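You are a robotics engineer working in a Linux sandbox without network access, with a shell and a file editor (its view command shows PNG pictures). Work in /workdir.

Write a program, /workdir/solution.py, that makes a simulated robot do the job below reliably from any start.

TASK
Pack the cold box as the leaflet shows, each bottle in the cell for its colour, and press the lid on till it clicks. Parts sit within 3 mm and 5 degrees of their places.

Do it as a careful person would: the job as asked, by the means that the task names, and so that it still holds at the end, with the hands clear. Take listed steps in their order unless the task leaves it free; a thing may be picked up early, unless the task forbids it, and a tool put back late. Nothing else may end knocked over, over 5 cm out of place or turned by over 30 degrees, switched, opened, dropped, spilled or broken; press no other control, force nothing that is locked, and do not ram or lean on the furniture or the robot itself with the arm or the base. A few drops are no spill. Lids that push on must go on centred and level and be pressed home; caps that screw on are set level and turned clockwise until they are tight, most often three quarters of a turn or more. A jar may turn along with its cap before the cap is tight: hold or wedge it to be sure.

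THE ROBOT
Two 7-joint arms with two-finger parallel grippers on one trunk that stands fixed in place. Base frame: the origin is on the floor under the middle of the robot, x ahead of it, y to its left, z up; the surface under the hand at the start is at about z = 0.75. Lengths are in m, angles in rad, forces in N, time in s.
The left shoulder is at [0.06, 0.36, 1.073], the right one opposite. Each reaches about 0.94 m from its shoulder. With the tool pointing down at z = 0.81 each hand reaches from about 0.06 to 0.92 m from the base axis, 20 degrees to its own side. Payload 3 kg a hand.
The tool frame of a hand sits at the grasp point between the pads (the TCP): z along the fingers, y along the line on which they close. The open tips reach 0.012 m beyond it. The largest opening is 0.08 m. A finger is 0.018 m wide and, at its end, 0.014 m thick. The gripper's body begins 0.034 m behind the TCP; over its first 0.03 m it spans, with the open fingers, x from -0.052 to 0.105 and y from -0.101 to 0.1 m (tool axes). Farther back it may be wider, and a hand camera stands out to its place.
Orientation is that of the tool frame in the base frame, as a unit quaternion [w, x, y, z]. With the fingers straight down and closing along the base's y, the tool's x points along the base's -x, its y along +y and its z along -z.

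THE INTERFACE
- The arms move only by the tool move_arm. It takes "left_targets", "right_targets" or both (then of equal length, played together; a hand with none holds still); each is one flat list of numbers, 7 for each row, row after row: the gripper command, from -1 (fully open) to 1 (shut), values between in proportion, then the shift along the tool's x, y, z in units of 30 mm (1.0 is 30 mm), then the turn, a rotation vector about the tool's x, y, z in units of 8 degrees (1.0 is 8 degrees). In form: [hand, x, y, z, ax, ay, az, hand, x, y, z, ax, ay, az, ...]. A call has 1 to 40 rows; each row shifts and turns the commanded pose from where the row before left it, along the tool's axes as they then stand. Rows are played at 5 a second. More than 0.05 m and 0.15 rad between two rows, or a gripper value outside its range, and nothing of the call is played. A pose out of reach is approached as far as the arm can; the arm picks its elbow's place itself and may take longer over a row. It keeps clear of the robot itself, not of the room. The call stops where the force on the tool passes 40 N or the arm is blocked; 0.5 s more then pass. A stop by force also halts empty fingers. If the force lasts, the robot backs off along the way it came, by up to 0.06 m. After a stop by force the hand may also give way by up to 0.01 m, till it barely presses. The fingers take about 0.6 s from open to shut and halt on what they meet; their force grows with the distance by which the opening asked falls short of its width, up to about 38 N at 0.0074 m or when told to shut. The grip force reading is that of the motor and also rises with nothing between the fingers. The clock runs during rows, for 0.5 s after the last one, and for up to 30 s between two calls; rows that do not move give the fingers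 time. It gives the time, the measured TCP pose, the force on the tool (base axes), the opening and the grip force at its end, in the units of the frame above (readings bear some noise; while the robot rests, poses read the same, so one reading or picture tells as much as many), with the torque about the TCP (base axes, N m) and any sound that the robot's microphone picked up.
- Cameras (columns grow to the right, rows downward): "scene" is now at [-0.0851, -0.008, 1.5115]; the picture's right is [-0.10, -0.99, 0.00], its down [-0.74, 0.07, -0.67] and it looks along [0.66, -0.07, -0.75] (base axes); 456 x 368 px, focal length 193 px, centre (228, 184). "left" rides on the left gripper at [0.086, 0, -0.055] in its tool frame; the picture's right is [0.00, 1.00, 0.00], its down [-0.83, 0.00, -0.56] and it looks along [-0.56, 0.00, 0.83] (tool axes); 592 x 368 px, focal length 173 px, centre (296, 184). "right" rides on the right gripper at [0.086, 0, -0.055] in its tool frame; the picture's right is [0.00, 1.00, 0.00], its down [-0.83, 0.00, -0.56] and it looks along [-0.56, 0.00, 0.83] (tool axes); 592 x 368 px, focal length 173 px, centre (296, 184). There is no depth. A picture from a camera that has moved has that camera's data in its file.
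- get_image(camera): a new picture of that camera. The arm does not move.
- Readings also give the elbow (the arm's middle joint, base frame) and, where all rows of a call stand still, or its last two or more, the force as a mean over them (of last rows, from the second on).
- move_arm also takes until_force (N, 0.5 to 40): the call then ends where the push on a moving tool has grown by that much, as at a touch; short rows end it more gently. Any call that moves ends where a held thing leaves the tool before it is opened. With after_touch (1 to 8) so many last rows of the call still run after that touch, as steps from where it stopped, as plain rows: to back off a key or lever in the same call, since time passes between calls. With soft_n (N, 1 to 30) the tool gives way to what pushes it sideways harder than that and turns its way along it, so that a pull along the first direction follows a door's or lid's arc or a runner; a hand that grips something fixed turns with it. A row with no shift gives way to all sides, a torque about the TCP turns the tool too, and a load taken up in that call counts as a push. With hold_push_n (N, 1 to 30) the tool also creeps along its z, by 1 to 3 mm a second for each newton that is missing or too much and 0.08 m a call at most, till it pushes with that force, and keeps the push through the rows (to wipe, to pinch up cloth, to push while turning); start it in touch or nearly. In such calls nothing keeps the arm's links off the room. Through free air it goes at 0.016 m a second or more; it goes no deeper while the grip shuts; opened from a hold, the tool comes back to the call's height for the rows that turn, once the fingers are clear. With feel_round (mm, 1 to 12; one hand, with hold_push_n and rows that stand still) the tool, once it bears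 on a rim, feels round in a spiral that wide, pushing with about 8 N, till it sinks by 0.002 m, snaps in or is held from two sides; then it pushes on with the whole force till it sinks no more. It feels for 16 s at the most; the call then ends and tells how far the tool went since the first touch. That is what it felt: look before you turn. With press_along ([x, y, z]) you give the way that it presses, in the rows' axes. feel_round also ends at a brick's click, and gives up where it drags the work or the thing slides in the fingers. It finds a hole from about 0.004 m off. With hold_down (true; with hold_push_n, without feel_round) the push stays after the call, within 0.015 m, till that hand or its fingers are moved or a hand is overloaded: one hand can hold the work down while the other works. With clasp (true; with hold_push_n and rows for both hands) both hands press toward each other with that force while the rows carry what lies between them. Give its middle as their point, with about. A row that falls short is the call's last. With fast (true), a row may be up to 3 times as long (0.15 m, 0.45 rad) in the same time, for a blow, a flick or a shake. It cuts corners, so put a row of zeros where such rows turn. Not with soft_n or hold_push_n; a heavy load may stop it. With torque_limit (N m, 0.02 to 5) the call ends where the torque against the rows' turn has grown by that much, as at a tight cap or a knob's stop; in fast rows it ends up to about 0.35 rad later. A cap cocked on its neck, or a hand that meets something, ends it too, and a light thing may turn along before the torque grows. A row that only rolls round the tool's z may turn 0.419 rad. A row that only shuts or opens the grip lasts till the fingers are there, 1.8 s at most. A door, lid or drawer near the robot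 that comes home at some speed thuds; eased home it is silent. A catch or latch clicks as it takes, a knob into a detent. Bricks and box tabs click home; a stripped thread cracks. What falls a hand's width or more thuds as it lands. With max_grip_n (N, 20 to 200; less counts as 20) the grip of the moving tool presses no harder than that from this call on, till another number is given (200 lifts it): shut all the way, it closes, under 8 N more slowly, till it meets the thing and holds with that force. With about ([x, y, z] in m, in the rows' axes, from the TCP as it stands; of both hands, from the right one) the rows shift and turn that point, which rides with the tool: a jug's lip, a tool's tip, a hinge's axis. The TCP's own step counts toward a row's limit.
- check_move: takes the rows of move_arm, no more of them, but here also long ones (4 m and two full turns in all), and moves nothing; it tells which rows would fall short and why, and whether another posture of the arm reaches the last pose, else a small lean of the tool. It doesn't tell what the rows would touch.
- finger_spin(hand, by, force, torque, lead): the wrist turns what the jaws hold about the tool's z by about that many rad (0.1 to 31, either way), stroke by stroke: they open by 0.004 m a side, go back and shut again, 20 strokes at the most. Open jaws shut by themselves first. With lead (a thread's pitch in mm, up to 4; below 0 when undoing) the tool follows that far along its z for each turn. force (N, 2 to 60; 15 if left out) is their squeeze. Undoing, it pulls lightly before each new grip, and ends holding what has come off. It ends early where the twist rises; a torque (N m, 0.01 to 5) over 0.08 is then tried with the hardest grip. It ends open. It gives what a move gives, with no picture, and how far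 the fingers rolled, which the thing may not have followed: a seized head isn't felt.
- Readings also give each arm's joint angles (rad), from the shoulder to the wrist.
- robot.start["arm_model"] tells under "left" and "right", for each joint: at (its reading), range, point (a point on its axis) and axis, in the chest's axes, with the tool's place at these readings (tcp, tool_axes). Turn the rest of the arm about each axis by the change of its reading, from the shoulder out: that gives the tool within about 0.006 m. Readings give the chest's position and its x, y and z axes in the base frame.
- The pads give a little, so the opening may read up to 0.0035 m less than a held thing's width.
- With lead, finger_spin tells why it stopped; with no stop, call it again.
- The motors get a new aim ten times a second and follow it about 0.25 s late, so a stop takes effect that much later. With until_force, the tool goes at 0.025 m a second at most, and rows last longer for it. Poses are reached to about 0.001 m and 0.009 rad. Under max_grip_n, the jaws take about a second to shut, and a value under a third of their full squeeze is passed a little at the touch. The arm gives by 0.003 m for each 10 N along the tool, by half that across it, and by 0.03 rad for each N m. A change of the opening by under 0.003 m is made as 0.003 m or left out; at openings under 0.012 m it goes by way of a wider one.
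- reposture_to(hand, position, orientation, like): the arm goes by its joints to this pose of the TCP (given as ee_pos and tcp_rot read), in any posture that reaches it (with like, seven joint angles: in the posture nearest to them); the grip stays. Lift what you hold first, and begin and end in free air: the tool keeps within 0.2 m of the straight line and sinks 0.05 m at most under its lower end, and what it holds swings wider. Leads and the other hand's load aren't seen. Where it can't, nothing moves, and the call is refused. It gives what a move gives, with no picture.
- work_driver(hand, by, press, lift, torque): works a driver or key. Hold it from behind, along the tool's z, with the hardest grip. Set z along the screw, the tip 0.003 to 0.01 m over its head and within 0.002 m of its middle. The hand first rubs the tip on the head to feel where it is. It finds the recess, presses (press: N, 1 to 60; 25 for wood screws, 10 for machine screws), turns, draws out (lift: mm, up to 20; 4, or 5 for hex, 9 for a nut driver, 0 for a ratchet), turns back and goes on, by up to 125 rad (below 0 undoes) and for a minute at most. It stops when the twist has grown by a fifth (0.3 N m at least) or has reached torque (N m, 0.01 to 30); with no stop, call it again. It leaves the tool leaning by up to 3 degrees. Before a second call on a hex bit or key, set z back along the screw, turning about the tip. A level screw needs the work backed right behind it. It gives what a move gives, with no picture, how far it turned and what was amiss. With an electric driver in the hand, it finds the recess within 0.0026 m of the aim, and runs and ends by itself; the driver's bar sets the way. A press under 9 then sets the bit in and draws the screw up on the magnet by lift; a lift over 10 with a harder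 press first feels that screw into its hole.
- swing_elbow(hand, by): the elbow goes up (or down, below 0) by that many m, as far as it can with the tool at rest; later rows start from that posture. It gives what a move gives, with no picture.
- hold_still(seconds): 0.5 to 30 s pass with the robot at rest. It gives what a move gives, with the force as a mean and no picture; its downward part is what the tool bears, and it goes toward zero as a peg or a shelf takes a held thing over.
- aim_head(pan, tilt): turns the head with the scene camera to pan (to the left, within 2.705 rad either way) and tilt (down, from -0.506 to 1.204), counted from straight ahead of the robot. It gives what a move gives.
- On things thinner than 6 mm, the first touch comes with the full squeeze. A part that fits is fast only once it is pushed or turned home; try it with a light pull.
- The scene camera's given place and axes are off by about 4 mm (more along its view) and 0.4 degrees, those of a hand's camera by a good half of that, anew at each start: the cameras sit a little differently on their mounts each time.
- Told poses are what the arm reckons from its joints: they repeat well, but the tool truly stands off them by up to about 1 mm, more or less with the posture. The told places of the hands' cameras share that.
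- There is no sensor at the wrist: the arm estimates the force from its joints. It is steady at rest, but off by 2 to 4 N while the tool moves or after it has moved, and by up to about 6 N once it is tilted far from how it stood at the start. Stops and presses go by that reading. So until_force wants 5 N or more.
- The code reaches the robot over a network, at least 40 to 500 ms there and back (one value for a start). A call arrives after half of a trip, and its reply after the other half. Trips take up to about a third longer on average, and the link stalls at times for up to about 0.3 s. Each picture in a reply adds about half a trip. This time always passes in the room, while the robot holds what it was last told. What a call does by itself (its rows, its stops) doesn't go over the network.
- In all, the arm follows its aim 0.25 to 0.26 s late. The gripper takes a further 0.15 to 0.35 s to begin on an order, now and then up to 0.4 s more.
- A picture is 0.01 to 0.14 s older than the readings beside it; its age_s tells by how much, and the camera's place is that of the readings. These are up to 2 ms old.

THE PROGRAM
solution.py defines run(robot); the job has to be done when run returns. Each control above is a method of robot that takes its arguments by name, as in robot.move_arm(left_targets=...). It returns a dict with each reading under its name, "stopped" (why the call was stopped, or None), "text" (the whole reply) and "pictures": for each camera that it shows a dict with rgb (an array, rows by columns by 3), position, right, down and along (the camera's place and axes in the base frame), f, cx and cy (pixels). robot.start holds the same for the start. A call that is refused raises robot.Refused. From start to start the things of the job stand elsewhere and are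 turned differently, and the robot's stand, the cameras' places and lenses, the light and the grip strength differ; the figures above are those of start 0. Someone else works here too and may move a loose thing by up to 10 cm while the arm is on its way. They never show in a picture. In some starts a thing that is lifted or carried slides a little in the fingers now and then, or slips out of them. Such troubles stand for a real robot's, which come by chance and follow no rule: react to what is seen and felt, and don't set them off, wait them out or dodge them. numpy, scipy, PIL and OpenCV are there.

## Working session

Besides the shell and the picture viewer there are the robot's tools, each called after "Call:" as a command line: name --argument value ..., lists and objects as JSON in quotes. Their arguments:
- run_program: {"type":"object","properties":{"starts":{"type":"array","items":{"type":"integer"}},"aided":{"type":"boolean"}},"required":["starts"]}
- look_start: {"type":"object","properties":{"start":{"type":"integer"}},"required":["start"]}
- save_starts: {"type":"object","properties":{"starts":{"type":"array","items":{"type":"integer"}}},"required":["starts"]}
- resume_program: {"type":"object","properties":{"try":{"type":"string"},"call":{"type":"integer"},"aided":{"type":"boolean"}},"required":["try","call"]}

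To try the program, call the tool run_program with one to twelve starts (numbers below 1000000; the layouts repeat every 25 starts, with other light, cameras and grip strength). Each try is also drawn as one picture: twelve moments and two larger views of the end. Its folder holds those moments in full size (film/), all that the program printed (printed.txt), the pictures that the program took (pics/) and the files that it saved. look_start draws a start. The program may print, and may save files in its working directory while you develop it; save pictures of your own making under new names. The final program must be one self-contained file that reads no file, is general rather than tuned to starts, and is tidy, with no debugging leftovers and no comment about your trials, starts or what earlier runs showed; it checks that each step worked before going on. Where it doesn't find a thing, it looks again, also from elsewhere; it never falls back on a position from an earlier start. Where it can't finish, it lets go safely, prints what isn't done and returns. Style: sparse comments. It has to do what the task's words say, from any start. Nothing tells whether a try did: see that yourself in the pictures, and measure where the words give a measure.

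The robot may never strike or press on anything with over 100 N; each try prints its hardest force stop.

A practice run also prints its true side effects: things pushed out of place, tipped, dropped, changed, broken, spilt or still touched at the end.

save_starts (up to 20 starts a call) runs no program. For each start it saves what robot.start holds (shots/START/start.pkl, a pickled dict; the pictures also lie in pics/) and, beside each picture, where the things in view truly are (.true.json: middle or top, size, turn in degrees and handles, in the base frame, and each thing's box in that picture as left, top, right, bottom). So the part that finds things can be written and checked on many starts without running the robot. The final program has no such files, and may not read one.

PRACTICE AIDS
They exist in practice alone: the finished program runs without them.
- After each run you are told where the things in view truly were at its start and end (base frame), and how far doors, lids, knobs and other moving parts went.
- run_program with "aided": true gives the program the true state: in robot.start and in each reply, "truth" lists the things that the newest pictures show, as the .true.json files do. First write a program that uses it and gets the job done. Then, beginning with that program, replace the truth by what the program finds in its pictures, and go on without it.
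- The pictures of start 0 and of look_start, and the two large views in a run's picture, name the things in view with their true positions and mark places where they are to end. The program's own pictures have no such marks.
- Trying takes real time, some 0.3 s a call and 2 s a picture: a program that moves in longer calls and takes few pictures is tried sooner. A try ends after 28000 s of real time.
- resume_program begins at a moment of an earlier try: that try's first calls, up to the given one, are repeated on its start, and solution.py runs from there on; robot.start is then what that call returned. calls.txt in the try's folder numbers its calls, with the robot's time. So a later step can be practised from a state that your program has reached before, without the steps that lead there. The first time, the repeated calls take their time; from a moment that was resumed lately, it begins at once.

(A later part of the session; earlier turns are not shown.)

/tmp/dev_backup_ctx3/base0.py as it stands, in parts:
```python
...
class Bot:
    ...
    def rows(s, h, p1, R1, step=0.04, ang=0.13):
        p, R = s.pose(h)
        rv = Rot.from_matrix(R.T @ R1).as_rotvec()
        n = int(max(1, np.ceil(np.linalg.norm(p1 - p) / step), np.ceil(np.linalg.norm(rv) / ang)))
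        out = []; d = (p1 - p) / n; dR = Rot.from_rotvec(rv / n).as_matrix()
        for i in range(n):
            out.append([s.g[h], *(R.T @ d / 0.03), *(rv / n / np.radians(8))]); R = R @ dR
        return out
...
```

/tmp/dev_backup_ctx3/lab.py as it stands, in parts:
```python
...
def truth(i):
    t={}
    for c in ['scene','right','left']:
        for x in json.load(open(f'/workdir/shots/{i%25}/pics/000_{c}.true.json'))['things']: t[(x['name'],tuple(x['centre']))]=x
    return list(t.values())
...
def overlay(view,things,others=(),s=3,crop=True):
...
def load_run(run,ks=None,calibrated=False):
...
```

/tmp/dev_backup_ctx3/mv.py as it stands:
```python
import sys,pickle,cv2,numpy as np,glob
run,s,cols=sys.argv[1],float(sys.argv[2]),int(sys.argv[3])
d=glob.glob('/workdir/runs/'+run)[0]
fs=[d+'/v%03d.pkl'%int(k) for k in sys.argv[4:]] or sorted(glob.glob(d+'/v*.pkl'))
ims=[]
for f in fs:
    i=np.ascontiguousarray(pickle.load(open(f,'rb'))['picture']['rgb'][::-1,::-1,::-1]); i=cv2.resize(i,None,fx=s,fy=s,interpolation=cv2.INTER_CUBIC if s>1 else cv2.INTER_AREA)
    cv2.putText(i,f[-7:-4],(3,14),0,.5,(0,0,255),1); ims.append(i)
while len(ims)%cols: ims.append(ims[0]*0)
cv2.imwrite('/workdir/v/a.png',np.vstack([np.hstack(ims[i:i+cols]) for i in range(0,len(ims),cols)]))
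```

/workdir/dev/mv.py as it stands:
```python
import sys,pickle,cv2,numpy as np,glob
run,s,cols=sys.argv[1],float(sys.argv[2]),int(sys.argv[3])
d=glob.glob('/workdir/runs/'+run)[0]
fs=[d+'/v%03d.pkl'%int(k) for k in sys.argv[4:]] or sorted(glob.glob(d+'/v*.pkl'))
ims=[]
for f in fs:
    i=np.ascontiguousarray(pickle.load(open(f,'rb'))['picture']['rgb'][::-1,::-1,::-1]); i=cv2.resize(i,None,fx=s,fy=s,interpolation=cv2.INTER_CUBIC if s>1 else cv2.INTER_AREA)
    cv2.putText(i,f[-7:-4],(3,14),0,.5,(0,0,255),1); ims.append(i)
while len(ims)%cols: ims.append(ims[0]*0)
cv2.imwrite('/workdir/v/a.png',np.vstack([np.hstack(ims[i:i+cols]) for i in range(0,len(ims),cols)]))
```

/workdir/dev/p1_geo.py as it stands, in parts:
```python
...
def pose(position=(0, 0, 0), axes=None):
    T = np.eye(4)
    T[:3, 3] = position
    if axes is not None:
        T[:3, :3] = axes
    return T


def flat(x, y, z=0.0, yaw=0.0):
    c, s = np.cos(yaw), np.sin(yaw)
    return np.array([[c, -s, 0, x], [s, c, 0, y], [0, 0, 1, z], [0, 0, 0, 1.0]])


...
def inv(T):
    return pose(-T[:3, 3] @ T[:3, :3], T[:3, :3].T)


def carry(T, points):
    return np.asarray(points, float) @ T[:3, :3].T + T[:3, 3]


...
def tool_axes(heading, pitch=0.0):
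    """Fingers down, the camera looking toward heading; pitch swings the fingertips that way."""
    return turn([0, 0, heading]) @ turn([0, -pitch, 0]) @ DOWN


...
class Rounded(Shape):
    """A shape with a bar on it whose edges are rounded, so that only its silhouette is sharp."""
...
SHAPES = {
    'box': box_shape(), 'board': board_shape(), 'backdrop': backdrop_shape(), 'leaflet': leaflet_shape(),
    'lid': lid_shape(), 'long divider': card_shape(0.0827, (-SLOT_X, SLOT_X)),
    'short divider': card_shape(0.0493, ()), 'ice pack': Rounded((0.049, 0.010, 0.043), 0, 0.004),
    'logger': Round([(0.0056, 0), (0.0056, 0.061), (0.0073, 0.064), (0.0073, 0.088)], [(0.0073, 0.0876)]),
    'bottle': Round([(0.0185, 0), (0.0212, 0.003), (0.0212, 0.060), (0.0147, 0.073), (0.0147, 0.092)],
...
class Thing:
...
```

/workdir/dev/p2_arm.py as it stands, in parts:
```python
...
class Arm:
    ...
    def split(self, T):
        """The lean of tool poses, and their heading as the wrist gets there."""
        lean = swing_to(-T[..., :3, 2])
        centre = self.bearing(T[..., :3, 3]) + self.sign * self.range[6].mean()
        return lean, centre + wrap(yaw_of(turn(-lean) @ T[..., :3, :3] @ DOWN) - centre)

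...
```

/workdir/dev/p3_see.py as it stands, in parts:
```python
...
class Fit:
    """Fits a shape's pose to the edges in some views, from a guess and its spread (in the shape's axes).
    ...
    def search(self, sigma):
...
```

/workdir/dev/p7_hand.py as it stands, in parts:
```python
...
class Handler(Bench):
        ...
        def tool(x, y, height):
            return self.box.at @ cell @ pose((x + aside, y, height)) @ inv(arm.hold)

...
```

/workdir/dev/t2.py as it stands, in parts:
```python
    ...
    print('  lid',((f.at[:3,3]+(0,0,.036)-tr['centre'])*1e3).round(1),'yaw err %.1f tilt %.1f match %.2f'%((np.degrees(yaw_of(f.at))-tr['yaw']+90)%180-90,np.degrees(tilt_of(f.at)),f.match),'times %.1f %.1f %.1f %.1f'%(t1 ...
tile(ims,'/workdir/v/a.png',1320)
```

```bash
cd /workdir; for s in 25 34; do echo == $s; tail -7 runs/015_start$s/log.txt | cut -c1-210; done; echo == 31; tail -32 runs/015_start31/log.txt | cut -c1-190
```

```text
== 25
225.9 #118 v34 PLAN ice pack left [0.0 0.0 79.5] lean 0 drop 0.006 cost 0.472 from [315.0 -147.0 0.0] tilt 0.0482 to [107.2 -1.9 16.3]
229.5 #120 v35 refit ice pack [95.8] 120 [0.2 0.2 -0.4 3.7 9.5 5.6] 83 83 1
234.6 #123 v35 shut 20 34.2 [0.5 0.1 79.3]
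236.0 #124 v35 STOP stopped in row 4 (left hand): the held thing left the tool; the commanded pose is now the measured one
236.0 #124 v35 TROUBLE the ice pack did not come up (stopped in row 4 (left hand): the held thing left the tool; the commanded pose is now the measured one)
236.0 #125 v36    true [-106.8 -0.3 16.0] tilt 0 span -0 boxerr [0.5 -0.9 -0.1 -0.4 -3.5 -17.0]
236.0 #125 v36 FAILED still holding
== 34
397.6 #186 v50 PLAN green bottle left [0.0 0.0 86.5] lean 0 drop 0 cost 0.00826 from [385.5 -152.7 -0.1] tilt 0.402 to [50.0 26.7 16.1]
401.4 #188 v51 refit green bottle [78.8] 106 [-1.1 1.8 -0.2 12.0 12.0 0.0] 37.5 38.4 1
407.5 #191 v51 shut 29.1 38.7 [0.9 -0.7 87.9]
409.3 #192 v51 STOP stopped in row 4 (left hand): the held thing left the tool; the commanded pose is now the measured one
409.3 #192 v51 TROUBLE the green bottle did not come up (stopped in row 4 (left hand): the held thing left the tool; the commanded pose is now the measured one)
409.3 #193 v52    true [-2.8 28.3 16.0] tilt 0 span -0 boxerr [-0.6 -0.1 -0.1 -3.3 -3.4 9.4]
409.3 #193 v52 FAILED still holding
== 31
288.1 #152 v44    true [-1.0 0.5 -0.0] tilt 0 span -0 boxerr [-0.3 -2.5 3.4 35.0 -1.6 -10.1]
288.1 #152 v44 PLAN ice pack left [0.0 0.0 79.5] lean 10 drop 0.006 cost 0.695 from [315.0 -147.0 -0.0] tilt 0.0394 to [106.1 -2.7 19.7]
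291.6 #154 v45 refit ice pack [93.4] 124 [-1.1 0.3 -0.4 -0.3 -2.2 -3.6] 82.4 82.4 1
296.6 #157 v45 shut 19.9 20.1 [-0.7 0.3 79.2]
301.0 #160 v46 gauge 0.878 89 [0.7 0.3 0.4 -3.6 -7.2 -2.0] 51.3 far 49.4 [1.0 0.2 0.2 -3.9 -10.2 -2.1] 19.9
301.9 #162 v47 gauge 0.769 90 [0.5 0.2 0.6 0.9 -6.0 -2.9] 41.6 far 50.1 [0.7 0.0 1.6 -5.1 -34.9 -6.5] 19.9
301.9 #162 v47    true [-11.8 -0.3 77.0] tilt 2 span 3 boxerr [0.2 -3.9 4.0 49.7 -0.4 -9.3]
312.3 #166 v47 down [0.5 -0.3 57.3] [-1.8 -1.7 1.4] True
312.3 #167 v48    true [-10.6 0.2 61.0] tilt 1 span 1 boxerr [-0.4 -3.2 4.0 49.7 0.0 8.1]
313.1 #169 v49 gauge 0.804 88 [0.1 0.3 0.5 5.8 9.5 -0.6] 43.4 far 44.9 [0.7 0.2 1.0 7.3 23.9 -0.5] 19.9
313.1 #169 v49    true [-10.6 0.2 74.0] tilt 1 span 2 boxerr [0.3 -2.3 2.0 55.6 -3.8 5.0]
316.8 #172 v49 down [0.7 0.4 65.0] [-3.9 -0.6 4.1] True
316.8 #173 v50    true [-10.6 0.2 68.0] tilt 0 span 1 boxerr [0.3 -2.3 2.0 55.6 -3.8 5.0]
317.7 #175 v51 gauge 0.834 91 [0.1 0.0 0.2 -2.2 11.5 -5.2] 47.7 far 49.1 [0.9 0.3 1.2 -3.0 37.7 -0.6] 19.9
317.7 #175 v51    true [-11.3 0.9 78.0] tilt 0 span 1 boxerr [-0.1 -0.8 1.9 60.6 -4.8 5.3]
327.6 #179 v51 down [-0.1 0.1 62.6] [-2.4 -1.7 1.5] True
327.6 #180 v52    true [-10.6 1.6 66.0] tilt 1 span 1 boxerr [-0.1 -0.8 1.9 60.6 -4.8 5.3]
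328.4 #182 v53 gauge 0.767 88 [0.0 0.3 -0.4 -3.6 18.4 -0.6] 39.5 far 45.6 [0.8 0.2 -0.1 -3.5 43.8 -2.1] 19.9
328.4 #182 v53    true [-11.3 0.9 80.0] tilt 0 span 1 boxerr [0.3 -1.3 2.3 65.8 -5.1 1.3]
336.7 #185 v53 down [0.1 -0.2 61.5] [-1.8 -1.6 2.6] True
336.7 #186 v54    true [-12.0 0.2 66.0] tilt 0 span 0 boxerr [0.3 -1.3 2.3 65.8 -5.1 1.3]
337.5 #188 v55 gauge 0.785 88 [0.0 0.3 0.5 -3.6 13.6 -0.5] 40.6 far 47.3 [1.0 0.2 -0.1 -1.7 46.7 -1.5] 19.9
337.5 #188 v55    true [-12.0 0.2 73.0] tilt 0 span 1 boxerr [-0.1 -0.9 1.5 68.4 -3.4 4.9]
344.9 #191 v55 down [-1.5 -1.9 63.7] [-3.1 -0.8 0.9] True
344.9 #192 v56    true [-14.8 -1.2 66.0] tilt 3 span 4 boxerr [-0.1 -0.9 1.5 68.4 -3.4 4.9]
345.8 #194 v57 gauge 0.699 88 [-0.8 0.3 -0.3 -2.5 34.7 -0.5] 25.1 far 48.1 [0.6 0.3 -0.4 -2.3 83.6 -0.6] 19.9
345.8 #194 v57    true [-12.0 -2.6 77.0] tilt 2 span 4 boxerr [0.9 -1.3 2.1 68.8 -4.9 -0.0]
355.8 #198 v57 down [0.2 0.5 57.9] [-2.5 -2.0 2.4] True
355.8 #199 v58    true [-12.7 0.9 62.0] tilt 0 span 1 boxerr [0.9 -1.3 2.1 68.8 -4.9 -0.0]
356.8 #200 v58 TROUBLE the ice pack does not go in
356.8 #201 v59    true [106.1 -15.6 112.0] tilt 0 span 1 boxerr [0.9 -1.3 2.1 68.8 -4.9 -0.0]
356.8 #201 v59 FAILED still holding
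```

```bash
cd /workdir; for s in 29 33 39; do echo == $s; grep -E 'bottle|TROUBLE|FAIL|KEY|STOP|CRASH|shut' runs/015_start$s/log.txt | grep -vE 'check|shut (2\.|19|1[34])' | cut -c1-170 | tail -24; done
```

```text
== 29
 29.5 #17 v7 bottle green 0.609 0.856 [453.1 -97.3 12.9] 90.6
 29.5 #17 v7 bottle yellow 0.565 0.883 [457.1 -39.9 12.4] 90.4
316.0 #147 v39 PLAN pink bottle left [0.0 0.0 86.5] lean 0 drop 0 cost 0.000604 from [264.8 74.5 -0.1] tilt 0.733 to [-51.3 25.0 15.9]
316.0 #147 v39 TROUBLE no free way for the left hand
328.5 #155 v43 bottle pink 0.818 0.925 [264.3 74.1 45.5] 0.685
328.5 #155 v43 bottle pink 0.804 0.848 [375.0 -206.0 46.2] 0.106
328.5 #155 v43 bottle green 0.663 0.888 [453.1 -97.4 12.9] 91.1
328.5 #155 v43 bottle yellow 0.651 0.875 [199.8 41.0 45.6] 0.181
328.5 #155 v43 bottle yellow 0.639 0.908 [457.2 -40.0 12.6] 90.9
328.5 #155 v43 bottle green 0.626 0.905 [458.6 49.7 11.9] 90.7
328.5 #155 v43 PLAN pink bottle left [0.0 0.0 86.5] lean 0 drop 0 cost 0.000594 from [264.7 73.8 -0.5] tilt 0.685 to [-51.3 25.0 15.9]
332.7 #157 v44 refit pink bottle [83.8] 110 [-0.2 -0.4 1.0 0.2 -6.3 -0.0] 56.5 57.9 1
338.7 #160 v44 shut 28.8 45.3 [0.6 -0.0 86.6]
355.2 #170 v47 PLAN yellow bottle left [0.0 0.0 86.5] lean 0 drop 0 cost 0.0248 from [199.9 41.0 -0.4] tilt 0.181 to [-0.7 25.0 15.9]
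358.1 #172 v48 refit yellow bottle [88.8] 108 [0.4 -1.0 1.1 -8.2 0.2 -0.0] 61.3 60.9 1
363.9 #175 v48 shut 28.8 45.4 [0.0 -0.5 87.3]
380.7 #185 v51 PLAN green bottle left [0.0 0.0 86.5] lean 36 drop 0 cost 2.04 from [412.7 51.7 12.5] tilt 90.7 to [49.9 25.6 15.9]
387.9 #187 v52 refit green bottle [86.7] 126 [1.2 0.1 -0.6 5.8 34.8 -0.0] 67.1 67.5 1
393.9 #190 v52 shut 29.1 45 [-0.5 -0.5 86.2]
412.7 #200 v55 STAGE green bottle left [0.0 0.0 86.5] lean 72 drop 0 cost 5.22 from [407.1 -97.7 13.8] tilt 91.1 to [-210.0 -160.0 0.0]
418.8 #202 v56 refit green bottle [80.2] 150 [-0.7 0.7 0.4 -6.5 17.0 0.0] 67.6 67.5 1
424.7 #205 v56 shut 28.8 44.9 [-0.5 0.8 86.6]
426.3 #206 v56 TROUBLE no free way for the left hand
426.3 #207 v57 FAILED still holding
== 33
425.0 #198 v55 bottle green 0.768 0.837 [287.1 -57.6 45.5] 0.505
425.0 #198 v55 bottle yellow 0.459 0.662 [201.2 140.0 35.9] 35.5
425.0 #198 v55 PLAN yellow bottle left [0.0 0.0 86.5] lean 0 drop 0 cost 0.142 from [183.8 160.3 -1.6] tilt 35.5 to [-1.4 25.2 16.6]
436.0 #201 v56 refit yellow bottle [51.2] 116 [1.4 -1.2 -0.6 31.1 -20.0 -0.0] 17.6 12.3 0.983
441.9 #204 v56 shut 0 22.8 [-0.3 0.2 85.4]
445.1 #206 v56 TROUBLE the fingers missed the yellow bottle
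463.7 #215 v60 bottle pink 0.849 0.883 [364.2 60.1 45.9] 0.055
463.7 #215 v60 bottle green 0.813 0.879 [441.6 47.1 36.7] 0.196
463.7 #215 v60 bottle yellow 0.791 0.898 [468.5 -55.7 11.9] 90.6
463.7 #215 v60 bottle green 0.77 0.85 [287.1 -57.7 45.5] 0.482
463.7 #215 v60 bottle yellow 0.469 0.581 [199.0 133.3 33.9] 28.4
463.7 #215 v60 PLAN yellow bottle left [0.0 0.0 86.5] lean 0 drop 0 cost 0.0841 from [182.5 147.6 -6.5] tilt 28.4 to [-1.4 25.2 16.6]
474.4 #218 v61 refit yellow bottle [45.0] 126 [2.5 -1.0 -0.0 -12.5 -10.7 -0.0] 11.5 9.47 0.714
474.4 #218 v61 TROUBLE the yellow bottle is not where it was
493.1 #227 v65 bottle pink 0.836 0.885 [364.1 60.1 46.0] 0.0894
493.1 #227 v65 bottle green 0.815 0.868 [441.9 47.3 36.6] 0.593
493.1 #227 v65 bottle yellow 0.796 0.903 [468.6 -55.8 12.1] 90.4
493.1 #227 v65 bottle green 0.764 0.858 [287.0 -57.6 45.6] 0.605
493.1 #227 v65 bottle yellow 0.466 0.626 [196.8 139.2 39.6] 34.2
493.1 #227 v65 PLAN yellow bottle left [0.0 0.0 86.5] lean 0 drop 0 cost 0.125 from [180.2 158.9 1.5] tilt 34.2 to [-1.4 25.2 16.6]
504.7 #230 v66 refit yellow bottle [46.6] 123 [2.4 -1.3 -0.2 -84.6 15.6 0.0] 9.72 11.7 0.857
510.6 #233 v66 shut 0 19 [-0.1 0.1 86.6]
513.6 #235 v66 TROUBLE the fingers missed the yellow bottle
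513.6 #235 v66 FAILED the fingers missed the yellow bottle
== 39
356.3 #172 v46 PLAN yellow bottle right [0.0 0.0 86.5] lean 0 drop 0 cost 0.0475 from [178.6 47.8 0.1] tilt 0.236 to [-0.9 24.4 15.4]
360.0 #174 v47 refit yellow bottle [85.5] 107 [0.0 -0.3 0.6 -5.7 12.1 0.0] 54.8 54.7 1
365.5 #177 v47 shut 29 36.8 [0.4 -0.0 87.9]
382.4 #187 v50 PLAN green bottle right [0.0 0.0 86.5] lean 0 drop 0 cost 0.000352 from [185.3 -39.3 0.4] tilt 0.576 to [50.3 25.2 15.8]
385.3 #189 v51 refit green bottle [76.8] 108 [1.2 -0.8 0.7 -4.9 -5.6 0.0] 43.4 42.8 1
391.4 #192 v51 shut 28.8 37 [0.2 -0.1 87.7]
406.1 #202 v54 TROUBLE no grip on the yellow bottle
418.2 #210 v58 bottle pink 0.829 0.876 [318.8 -55.4 45.9] 0.473
418.2 #210 v58 bottle green 0.773 0.85 [379.9 48.6 45.8] 0.157
418.2 #210 v58 bottle yellow 0.573 0.894 [464.0 -80.0 12.0] 90.7
418.2 #210 v58 TROUBLE no grip on the yellow bottle
430.0 #218 v62 bottle pink 0.826 0.888 [318.7 -55.3 46.0] 0.223
430.0 #218 v62 bottle green 0.776 0.854 [379.9 48.4 45.9] 0.604
430.0 #218 v62 bottle yellow 0.579 0.893 [464.0 -79.9 12.2] 90.6
430.0 #218 v62 TROUBLE no grip on the yellow bottle
441.8 #226 v66 bottle pink 0.834 0.88 [318.8 -55.5 45.9] 0.333
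441.8 #226 v66 bottle green 0.775 0.867 [380.1 48.6 45.7] 0.208
441.8 #226 v66 bottle yellow 0.568 0.905 [464.1 -80.1 12.4] 90.6
441.8 #226 v66 TROUBLE no grip on the yellow bottle
454.3 #234 v70 bottle pink 0.833 0.877 [318.8 -55.3 46.0] 0.384
454.3 #234 v70 bottle green 0.774 0.857 [379.9 48.6 45.8] 0.34
454.3 #234 v70 bottle yellow 0.5 0.903 [464.0 -79.9 12.4] 91.1
454.3 #234 v70 TROUBLE no grip on the yellow bottle
454.3 #234 v70 FAILED no grip on the yellow bottle
```

```bash
cd /workdir; grep -E 'calib|true|PLAN|down|KEY|STOP' runs/015_start31/log.txt | head -42 | cut -c1-150; python dev/mv.py 015_start31 1.3 2 43 47 58 59
```

```text
  4.5 #1 v-1 KEY left joints allow a turn about the tool's z of [4.538, -2.967]
  6.8 #2 v-1 KEY right joints allow a turn about the tool's z of [1.396, -4.712]
  6.8 #3 v-1 KEY taken 
 10.9 #7 v2 calib 0.02 0.956 -2.3 [1.8 0.3 0.6 -2.6 -4.3 -4.8]
 10.9 #7 v2 calib 0.0006 0.956 -0.0772 [1.8 1.3 -1.3 -2.7 -4.3 -4.8]
 39.2 #24 v10 calib 0.02 0.977 -1.49 [1.0 -0.3 -1.1 1.9 -0.3 -0.9]
 39.2 #24 v10 calib 0.0006 0.977 -0.067 [1.0 0.6 -2.2 1.9 -0.3 -1.0]
 44.0 #28 v12 PLAN long divider right [0.0 0.0 55.0] lean 0 drop 0.028 cost 0.352 from [-30.0 -124.0 0.0] tilt 0.0394 to [0.4 0.3 16.0]
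 69.0 #41 v16    true [0.0 -0.0 50.0] tilt 0 span 0 boxerr [0.1 0.9 0.4 2.2 0.6 5.8]
 79.6 #45 v16 down [0.2 -0.3 27.7] [1.7 0.3 -0.1] False
 85.9 #50 v18    true [0.7 -0.7 0.0] tilt 0 span -0 boxerr [0.1 0.9 0.4 2.2 0.6 5.8]
 85.9 #50 v18 PLAN short divider right [0.0 0.0 52.0] lean 10 drop 0.019 cost 0.482 from [35.0 -180.0 0.0] tilt 0.0394 to [-24.5 0.4 16.5]
104.3 #62 v22    true [0.7 0.0 74.0] tilt 1 span 1 boxerr [0.7 0.4 0.7 1.1 -1.4 4.5]
130.9 #70 v22 down [0.7 -0.1 18.5] [0.6 0.7 -0.2] False
137.3 #75 v24    true [0.7 -1.4 0.0] tilt 0 span -0 boxerr [1.4 -0.3 0.7 1.1 -1.4 4.5]
137.3 #75 v24 PLAN short divider right [0.0 0.0 52.0] lean 10 drop 0.019 cost 0.46 from [-95.0 -180.0 0.0] tilt 0.0394 to [25.5 -0.1 16.8]
156.3 #87 v28    true [0.0 -0.8 74.0] tilt 0 span 0 boxerr [0.8 -0.2 0.3 1.0 -0.2 4.9]
182.7 #95 v28 down [0.7 -0.7 18.0] [1.3 0.4 0.3] False
189.2 #100 v30    true [0.7 -1.5 0.0] tilt 0 span -0 boxerr [0.8 -0.2 0.3 1.0 -0.2 4.9]
189.2 #100 v30 PLAN ice pack left [-18.0 0.0 82.0] lean 20 drop 0.006 cost 1.8 from [235.0 -147.0 0.0] tilt 0.0394 to [-106.8 0.1 16.3]
218.8 #111 v33    true [-3.5 -0.2 73.0] tilt 1 span 1 boxerr [0.5 0.5 0.6 1.3 0.5 -2.4]
229.0 #115 v33 down [-0.9 -0.2 59.5] [-1.6 -3.7 -2.0] True
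229.0 #116 v34    true [-4.2 -0.9 60.0] tilt 2 span 3 boxerr [0.5 0.5 0.6 1.3 0.5 -2.4]
229.8 #118 v35    true [-4.2 -0.9 70.0] tilt 2 span 3 boxerr [0.5 0.2 -0.3 -0.5 -0.4 -3.1]
239.9 #122 v35 down [-0.1 -0.7 56.1] [-2.3 -0.9 2.8] True
239.9 #123 v36    true [-3.5 -0.2 56.0] tilt 3 span 5 boxerr [-0.2 0.9 -0.3 -0.5 -0.4 -3.1]
240.9 #125 v37    true [-4.2 -0.9 70.0] tilt 3 span 5 boxerr [0.0 0.6 0.2 0.7 0.0 -2.0]
256.6 #130 v37 down [-0.2 0.3 40.1] [-1.4 -4.6 -1.8] True
256.6 #131 v38    true [0.5 0.5 43.0] tilt 4 span 6 boxerr [0.1 2.1 0.2 0.7 0.0 -19.5]
257.6 #133 v39    true [0.5 0.5 50.0] tilt 4 span 7 boxerr [0.8 0.9 2.8 15.0 -3.8 -5.5]
263.9 #136 v39 down [-0.5 0.2 39.4] [1.0 -2.5 -0.3] True
263.9 #137 v40    true [-1.7 -0.2 45.0] tilt 1 span 2 boxerr [0.9 2.3 2.8 15.0 -3.8 -5.5]
264.8 #139 v41    true [-1.0 0.5 51.0] tilt 1 span 3 boxerr [1.2 2.2 3.7 33.4 -1.9 -6.4]
272.7 #142 v41 down [-1.4 2.0 36.5] [-3.4 -4.9 0.5] True
272.7 #143 v42    true [-3.1 1.3 44.0] tilt 0 span 1 boxerr [1.2 3.6 3.7 33.4 -1.9 -6.4]
273.6 #145 v43    true [-4.9 1.2 49.0] tilt 0 span 0 boxerr [-0.2 0.3 3.4 35.0 -1.3 7.4]
284.8 #149 v43 down [0.5 0.5 6.5] [0.5 -3.0 1.4] False
288.1 #152 v44    true [-1.0 0.5 -0.0] tilt 0 span -0 boxerr [-0.3 -2.5 3.4 35.0 -1.6 -10.1]
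288.1 #152 v44 PLAN ice pack left [0.0 0.0 79.5] lean 10 drop 0.006 cost 0.695 from [315.0 -147.0 -0.0] tilt 0.0394 to [106.1 -2.7 19.7]
301.9 #162 v47    true [-11.8 -0.3 77.0] tilt 2 span 3 boxerr [0.2 -3.9 4.0 49.7 -0.4 -9.3]
312.3 #166 v47 down [0.5 -0.3 57.3] [-1.8 -1.7 1.4] True
312.3 #167 v48    true [-10.6 0.2 61.0] tilt 1 span 1 boxerr [-0.4 -3.2 4.0 49.7 0.0 8.1]
```

```bash
cd /workdir; sed -n '/189.2.*PLAN/,/229.0/p' runs/015_start31/log.txt | cut -c1-170; cd dev; cat > t5.py <<'EOF'
from lab import *
run=sys.argv[1]; kind=sys.argv[2]; ims=[]
for k in map(int,sys.argv[3:]):
    v=load_run(run,[k],True)[0]
    ts=[t for t in v.things if t.kind in kind.split(',')]
    im=overlay(v,ts,v.things,s=2,crop=False).copy(); cv2.putText(im,str(k),(10,30),0,1,(0,255,0),2); ims.append(im[:, 150:-150])
while len(ims)%2: ims.append(ims[0]*0)
cv2.imwrite('/workdir/v/a.png',np.vstack([np.hstack(ims[i:i+2]) for i in range(0,len(ims),2)]))
EOF
python t5.py 015_start31 'box,ice pack' 31 33 39 47
```

```text
189.2 #100 v30 PLAN ice pack left [-18.0 0.0 82.0] lean 20 drop 0.006 cost 1.8 from [235.0 -147.0 0.0] tilt 0.0394 to [-106.8 0.1 16.3]
203.3 #103 v31 refit ice pack [85.7] 120 [-3.8 0.1 -0.8 -9.3 4.0 -6.5] 65.9 65.9 1
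208.5 #106 v31 shut 19.9 19.5 [-17.2 0.5 81.2]
217.9 #109 v32 gauge 0.843 74 [0.4 -0.0 0.3 3.6 -10.5 -1.0] 40.7 far 43.1 [2.3 0.2 1.5 -0.4 11.2 -3.5] 19.9
218.8 #111 v33 gauge 0.776 74 [0.6 0.2 0.2 0.1 -10.4 -4.0] 32.9 far 34.8 [0.4 0.0 0.2 -1.2 41.2 1.9] 19.9
218.8 #111 v33    true [-3.5 -0.2 73.0] tilt 1 span 1 boxerr [0.5 0.5 0.6 1.3 0.5 -2.4]
229.0 #115 v33 down [-0.9 -0.2 59.5] [-1.6 -3.7 -2.0] True
```

View /workdir/v/a.png

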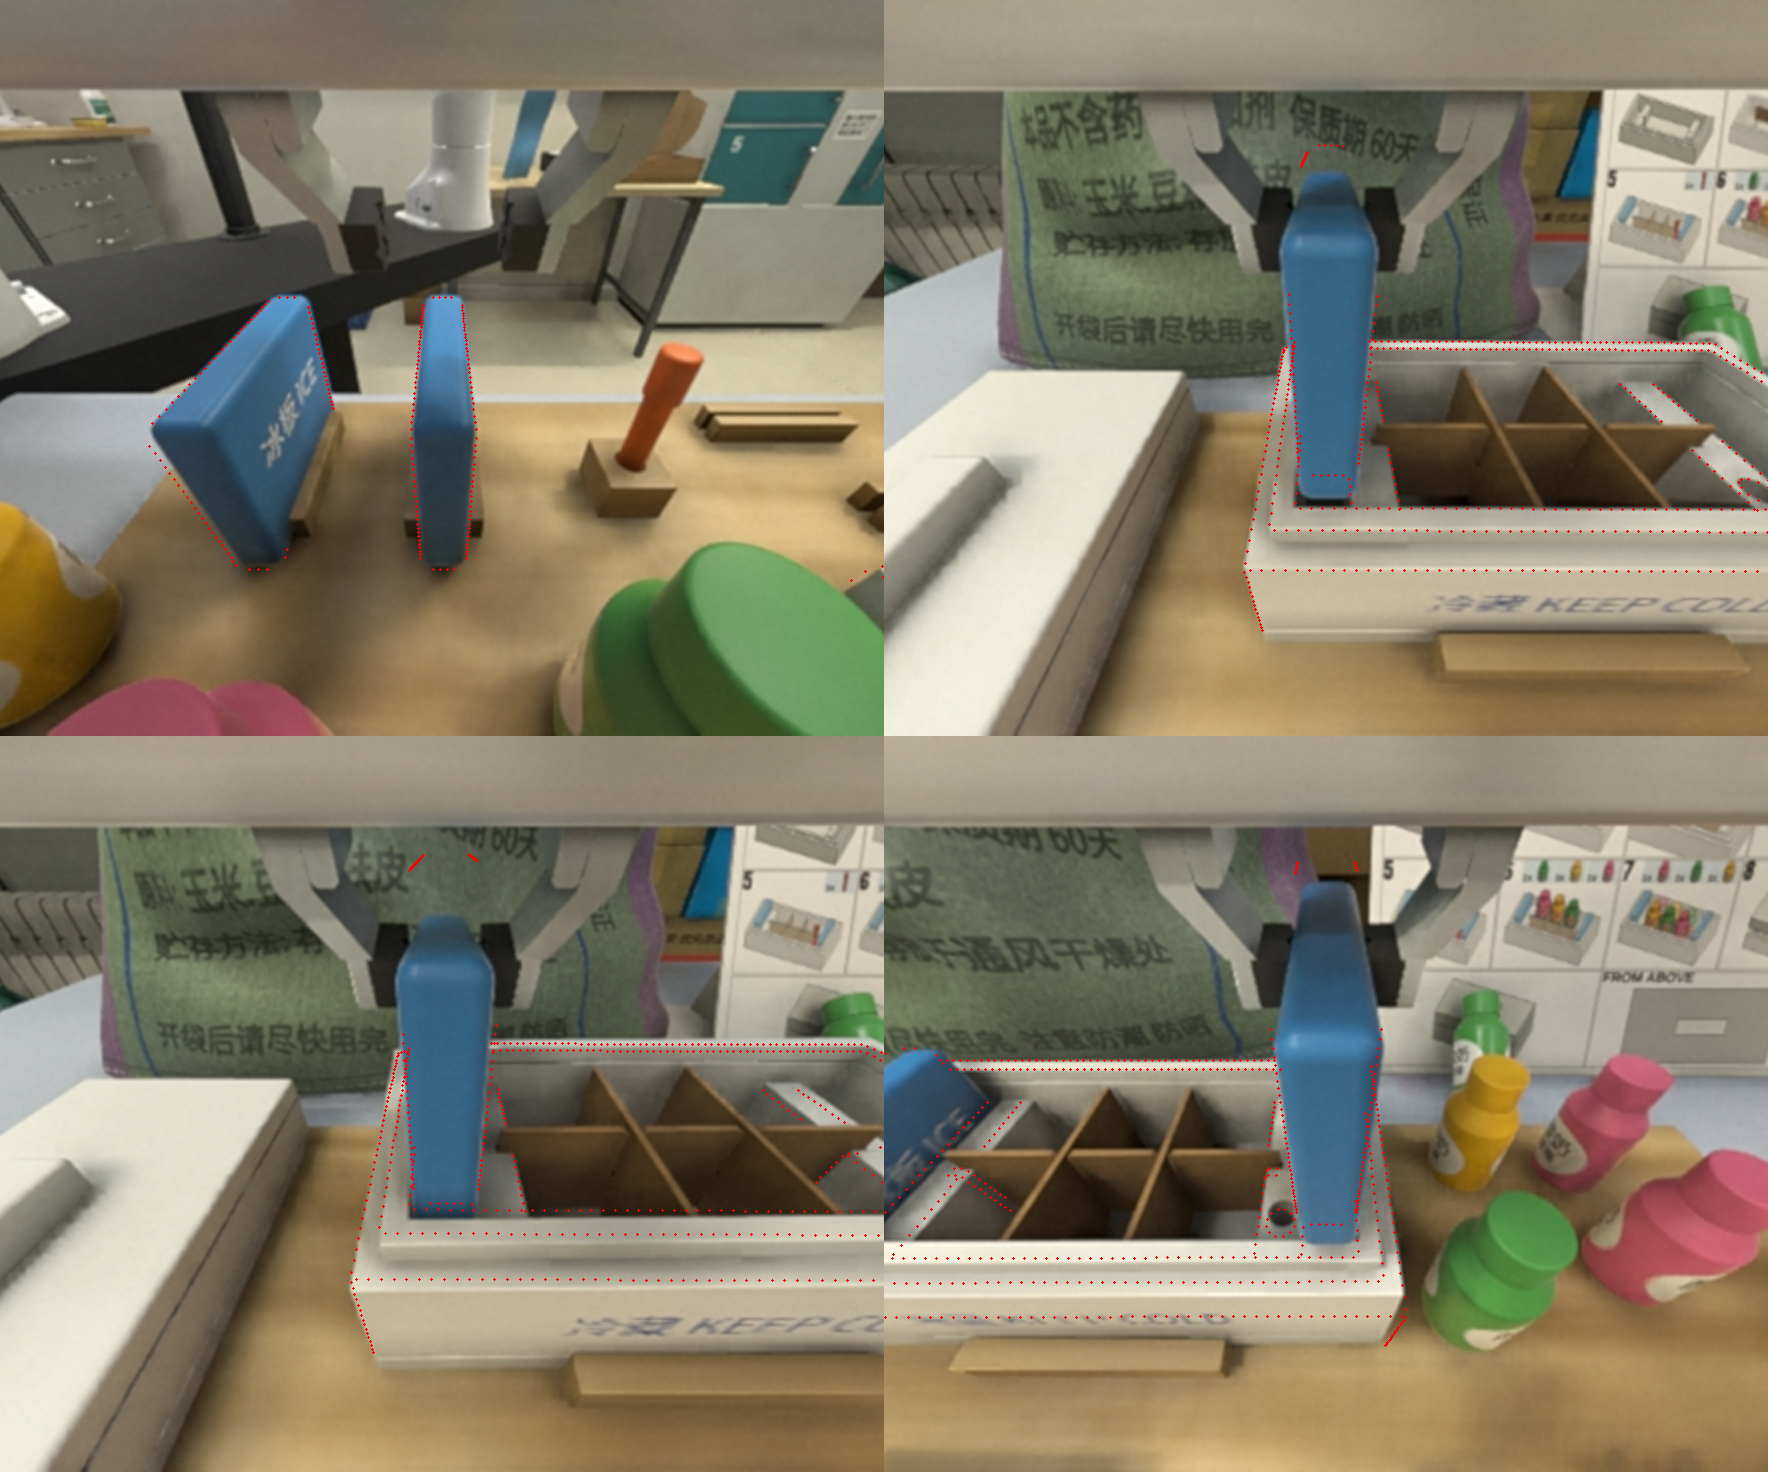

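```bash
cd /workdir/dev; cat > t8.py <<'EOF'
from lab import *
import lab
lab.VERB=False
kind=sys.argv[1]; priors=eval(sys.argv[2]); rows=[]
for run in sorted(glob.glob('/workdir/runs/01[3-9]*')+glob.glob('/workdir/runs/02*')):
    name=None
    for line in open(run+'/log.txt'):
        w=line.split()
        if len(w)<4: continue
        if w[3] in('PLAN','STAGE'):
            name=line; m=re.search(r'\] (?:lean )?(\S+)',line); lean=float(m[1]); n=0
        if w[3]=='shut': loc=np.array([float(x) for x in re.search(r'\[(.*)\]',line)[1].split()])/1e3
        if w[3]=='gauge' and kind in name:
            k=int(w[2][1:]); v=load_run(run.split('/')[-1],[k],True)[0]; n+=1
            if not v.truth: continue
            hold=inv(pose(loc*(1,0,1),tool_axes(0,np.radians(lean)))); sh=SHAPES[kind]
            T=v.truth['things'] if isinstance(v.truth,dict) else v.truth
            G=v.tool@hold; c=carry(G,sh.middle)
            t=min((t for t in T if kind.split()[0] in t['name']),key=lambda t:np.linalg.norm(t['centre']-c),default=None)
            if t is None or np.linalg.norm(t['centre']-c)>.03: continue
            e=[carry(inv(G),t['centre'])-sh.middle]; pit=[]
            oth=[o for o in v.things if o.packed or o.kind=='box']
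            for s,z,p in priors:
                f=Fit(sh,G,(s,.0007,z,.005,p,.005),[v],oth,jitter=0,pivot=inv(hold)[:3,3]); e.append(carry(inv(f.at),t['centre'])-sh.middle); pit.append(f.moved[4]*1e3)
            rows.append(np.array(e)*1e3)
            if len(sys.argv)>3: print(run[-11:],k,'op %.0f'%(v.opening*1e3),'tilt',t['tilt'],*[x[[0,2]].round(1) for x in rows[-1]],np.round(pit))
R=np.array(rows); print(len(R)); print('mean',R.mean(0).round(1).tolist()); print('rms',np.sqrt((R**2).mean(0)).round(1).tolist())
EOF
python t8.py 'ice pack' '[(.0005,.0005,.008),(.001,.001,.025),(.002,.001,.04)]' v
```

```text
013_start10 35 op 20 tilt 0 [-0.9  0.4] [-2.1  0.7] [-2.8  1.3] [-2.8  1.2] [ -0. -10.  -6.]
013_start10 36 op 20 tilt 0 [-1.1  1. ] [-1.2  0.8] [-1.2  0.7] [-1.2  0.7] [3. 6. 7.]
013_start10 39 op 20 tilt 0 [-1.5  0.5] [-3.1  1. ] [-3.3  1.1] [-3.3  1.1] [-11. -14. -14.]
013_start10 40 op 20 tilt 0 [-1.6  0.5] [-3.1  1. ] [-3.6  1.4] [-3.8  1.4] [-11. -19. -20.]
013_start11 35 op 20 tilt 1 [-2.7  0.5] [-1.7  1. ] [-1.6  1.3] [-1.2  1.7] [11. 15. -5.]
013_start11 36 op 20 tilt 1 [-2.3  0.8] [-1.5  1.3] [-1.   0.4] [-0.9  0.5] [ 10. -11. -14.]
013_start11 39 op 20 tilt 0 [-1.1  0.4] [-1.4  0.8] [-2.7  0.1] [-2.8  0.1] [  4. -26. -27.]
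013_start11 40 op 20 tilt 0 [-1.   0.3] [-1.3  0.8] [-1.5  1. ] [-1.6  1.4] [ 5. 13. 20.]
013_start12 35 op 20 tilt 0 [-0.9  0.6] [-1.4  0.9] [-1.3  1.2] [-1.4  1.4] [ 1.  8. 11.]
013_start12 36 op 20 tilt 0 [-0.9  0.7] [-1.2  0.9] [-1.3  1.1] [-1.3  1.2] [ 3. 10. 12.]
013_start12 39 op 20 tilt 0 [-1.7  0.7] [-2.2  0.9] [-2.3  1. ] [-2.3  1. ] [-4. -5. -5.]
013_start12 40 op 20 tilt 0 [-1.2 -0.1] [-1.5 -0. ] [-1.6  0. ] [-1.6  0.6] [-1.  0.  2.]
/013_start3 35 op 20 tilt 0 [-1.9  0.6] [-2.3  0.6] [-2.4  0.6] [-2.4  0.7] [-3.  0. -4.]
/013_start3 36 op 20 tilt 0 [-1.2  0.8] [-1.9  1. ] [-2.   1.1] [-2.1  1.1] [-5. -6. -5.]
/013_start3 39 op 20 tilt 1 [-2.1  0.3] [-3.   0.6] [-3.3  0.9] [-3.4  0.9] [ -7. -12. -11.]
/013_start3 40 op 20 tilt 0 [-1.6  1. ] [-2.5  1.4] [-2.8  1.7] [-2.9  1.7] [ -8. -14. -14.]
/013_start7 35 op 20 tilt 0 [-1.6  1.7] [-1.9  1. ] [-1.9  0.9] [-1.6  0.9] [-2. -2.  0.]
/013_start7 36 op 20 tilt 0 [-1.5  1.7] [-1.9  1.1] [-1.9  1. ] [-1.9  0.9] [-4. -2. -1.]
/013_start7 39 op 20 tilt 1 [-1.   0.8] [-1.6  0.8] [-1.7  0.9] [-1.8  0.9] [-3. -4. -4.]
/013_start7 40 op 20 tilt 0 [-1.3  0.8] [-1.3  0.5] [-1.3  0.4] [-1.3  0.4] [2. 4. 4.]Traceback (most recent call last):
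  File "/workdir/dev/t8.py", line 7, in <module>
    for line in open(run+'/log.txt'):
                ~~~~^^^^^^^^^^^^^^^^
FileNotFoundError: [Errno 2] No such file or directory: '/workdir/runs/014_start14/log.txt'
```

```bash
cd /workdir/dev; sed -i "s#glob.glob('/workdir/runs/01\[3-9\]\*')+glob.glob('/workdir/runs/02\*')#[os.path.dirname(f) for f in glob.glob('/workdir/runs/*/log.txt') if f.split('/')[3]>='013']#; s/^import lab/import lab,os/" t8.py; cat > t9.py <<'EOF'
from lab import *
ims=[]
for run,k in (('013_start10',39),('013_start3',40),('013_start10',38),('015_start31',31)):
    v=load_run(run,[k],True)[0]; T=v.truth['things'] if isinstance(v.truth,dict) else v.truth
    t=min((t for t in T if 'ice' in t['name']),key=lambda t:np.linalg.norm(t['centre']-v.tool[:3,3]))
    print(t['size'],t['yaw'],t['centre'],t['foot_top_z'])
    P=Thing('ice pack',flat(*t['centre'][:2],t['centre'][2]-.043,np.radians(t['yaw'])+np.pi/2))
    im=overlay(v,[P],[],s=6,crop=False); ims.append(im[350:1800,1540:2000])
cv2.imwrite('/workdir/v/a.png',np.hstack(ims))
EOF
python t9.py
```

```text
[0.02, 0.098, 0.086] -90.0 [0.645, 0.043, 0.899] [0.856, 0.943]
[0.02, 0.098, 0.086] -135.0 [0.663, -0.035, 0.892] [0.849, 0.935]
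[0.02, 0.098, 0.086] -90.0 [0.498, -0.165, 0.802] [0.759, 0.845]
[0.02, 0.098, 0.086] -135.0 [0.504, -0.129, 0.802] [0.759, 0.845]
```

View /workdir/v/a.png

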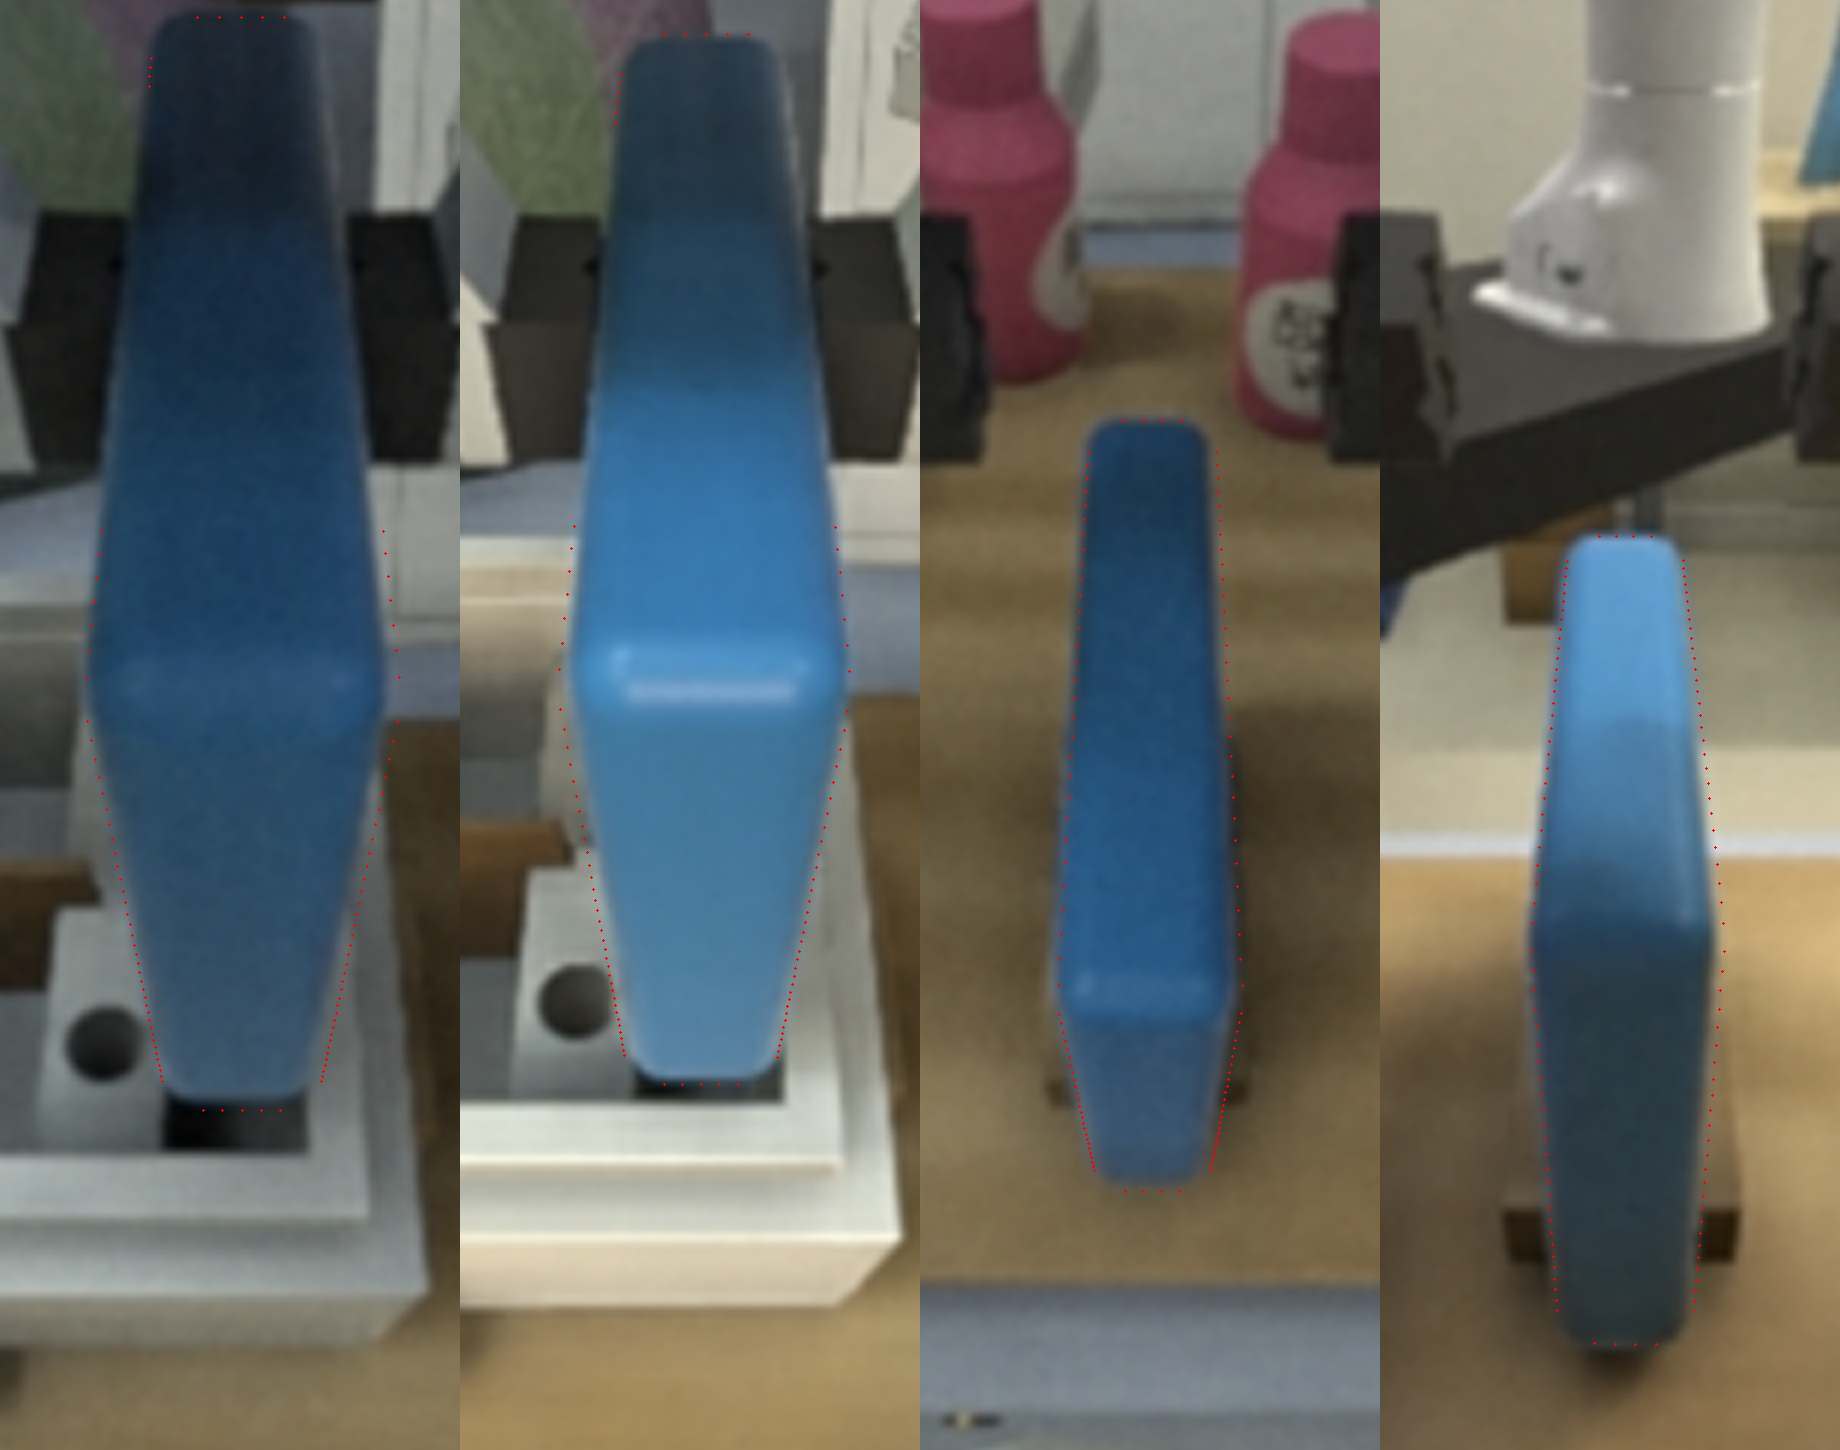

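```bash
cd /workdir/dev; cat > t9.py <<'EOF'
from lab import *
import lab,os
lab.VERB=False
V=[]
for run in sorted(glob.glob('/workdir/runs/013*')+glob.glob('/workdir/runs/015*')):
    for line in open(run+'/log.txt'):
        w=line.split()
        if len(w)>4 and w[3] in('PLAN','STAGE'): name=line
        if len(w)>4 and w[3] in('gauge','refit') and 'ice' in name:
            v=load_run(run.split('/')[-1],[int(w[2][1:])],True)[0]; T=v.truth['things'] if isinstance(v.truth,dict) else v.truth
            t=min((t for t in T if 'ice' in t['name']),key=lambda t:np.linalg.norm(t['centre']-v.tool[:3,3]))
            if t['tilt']>0: continue
            P=flat(*t['centre'][:2],t['centre'][2]-.043,np.radians(t['yaw'])+np.pi/2)
            if (inv(P)@v.eye)[0,3]>0: P=P@flat(0,0,0,np.pi)
            V.append((w[3],v,P))
for r,hy in ((.004,.01),(.006,.01),(.007,.01),(.006,.0097),(.005,.0097)):
    sh=Rounded((.049,hy,.043),0,r); out=[]
    for tag in('refit','gauge'):
        F=[Fit(sh,P,(.002,.001,.001,.01,.01,.01),[v],[o for o in v.things if o.kind in('box','board')],jitter=0) for t,v,P in V if t==tag]
        M=np.array([f.moved*1e3 for f in F]); out+=[tag,len(F),M.mean(0)[[0,2,4]].round(1),M.std(0)[[0,2,4]].round(1),round(np.mean([f.merit for f in F]),1)]
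    print(r,hy,*out)
EOF
python t9.py
```

```text
0.004 0.01 refit 23 [ 1.  -0.8  0. ] [0.8 0.3 4.5] 75.7 gauge 36 [ 2.1 -0.6  1.3] [1.  0.5 6.2] 47.3
0.006 0.01 refit 23 [-0.6  0.7 -1.6] [0.8 0.4 2.7] 70.9 gauge 36 [ 0.6  0.5 -0. ] [1.  0.4 5.2] 46.5
0.007 0.01 refit 23 [-1.5  0.8 -0.3] [0.9 0.5 3. ] 66.7 gauge 36 [-0.2  1.1 -1. ] [1.  0.4 5.4] 44.9
0.006 0.0097 refit 23 [-2.   1.8 -0.9] [0.6 0.4 2.8] 65.4 gauge 36 [-0.5  1.1 -1. ] [0.8 0.7 5.9] 46.0
0.005 0.0097 refit 23 [-1.1  1.1 -2.2] [0.5 0.2 3. ] 69.8 gauge 36 [ 0.2  0.8 -0.5] [0.7 0.6 5.3] 49.1
```

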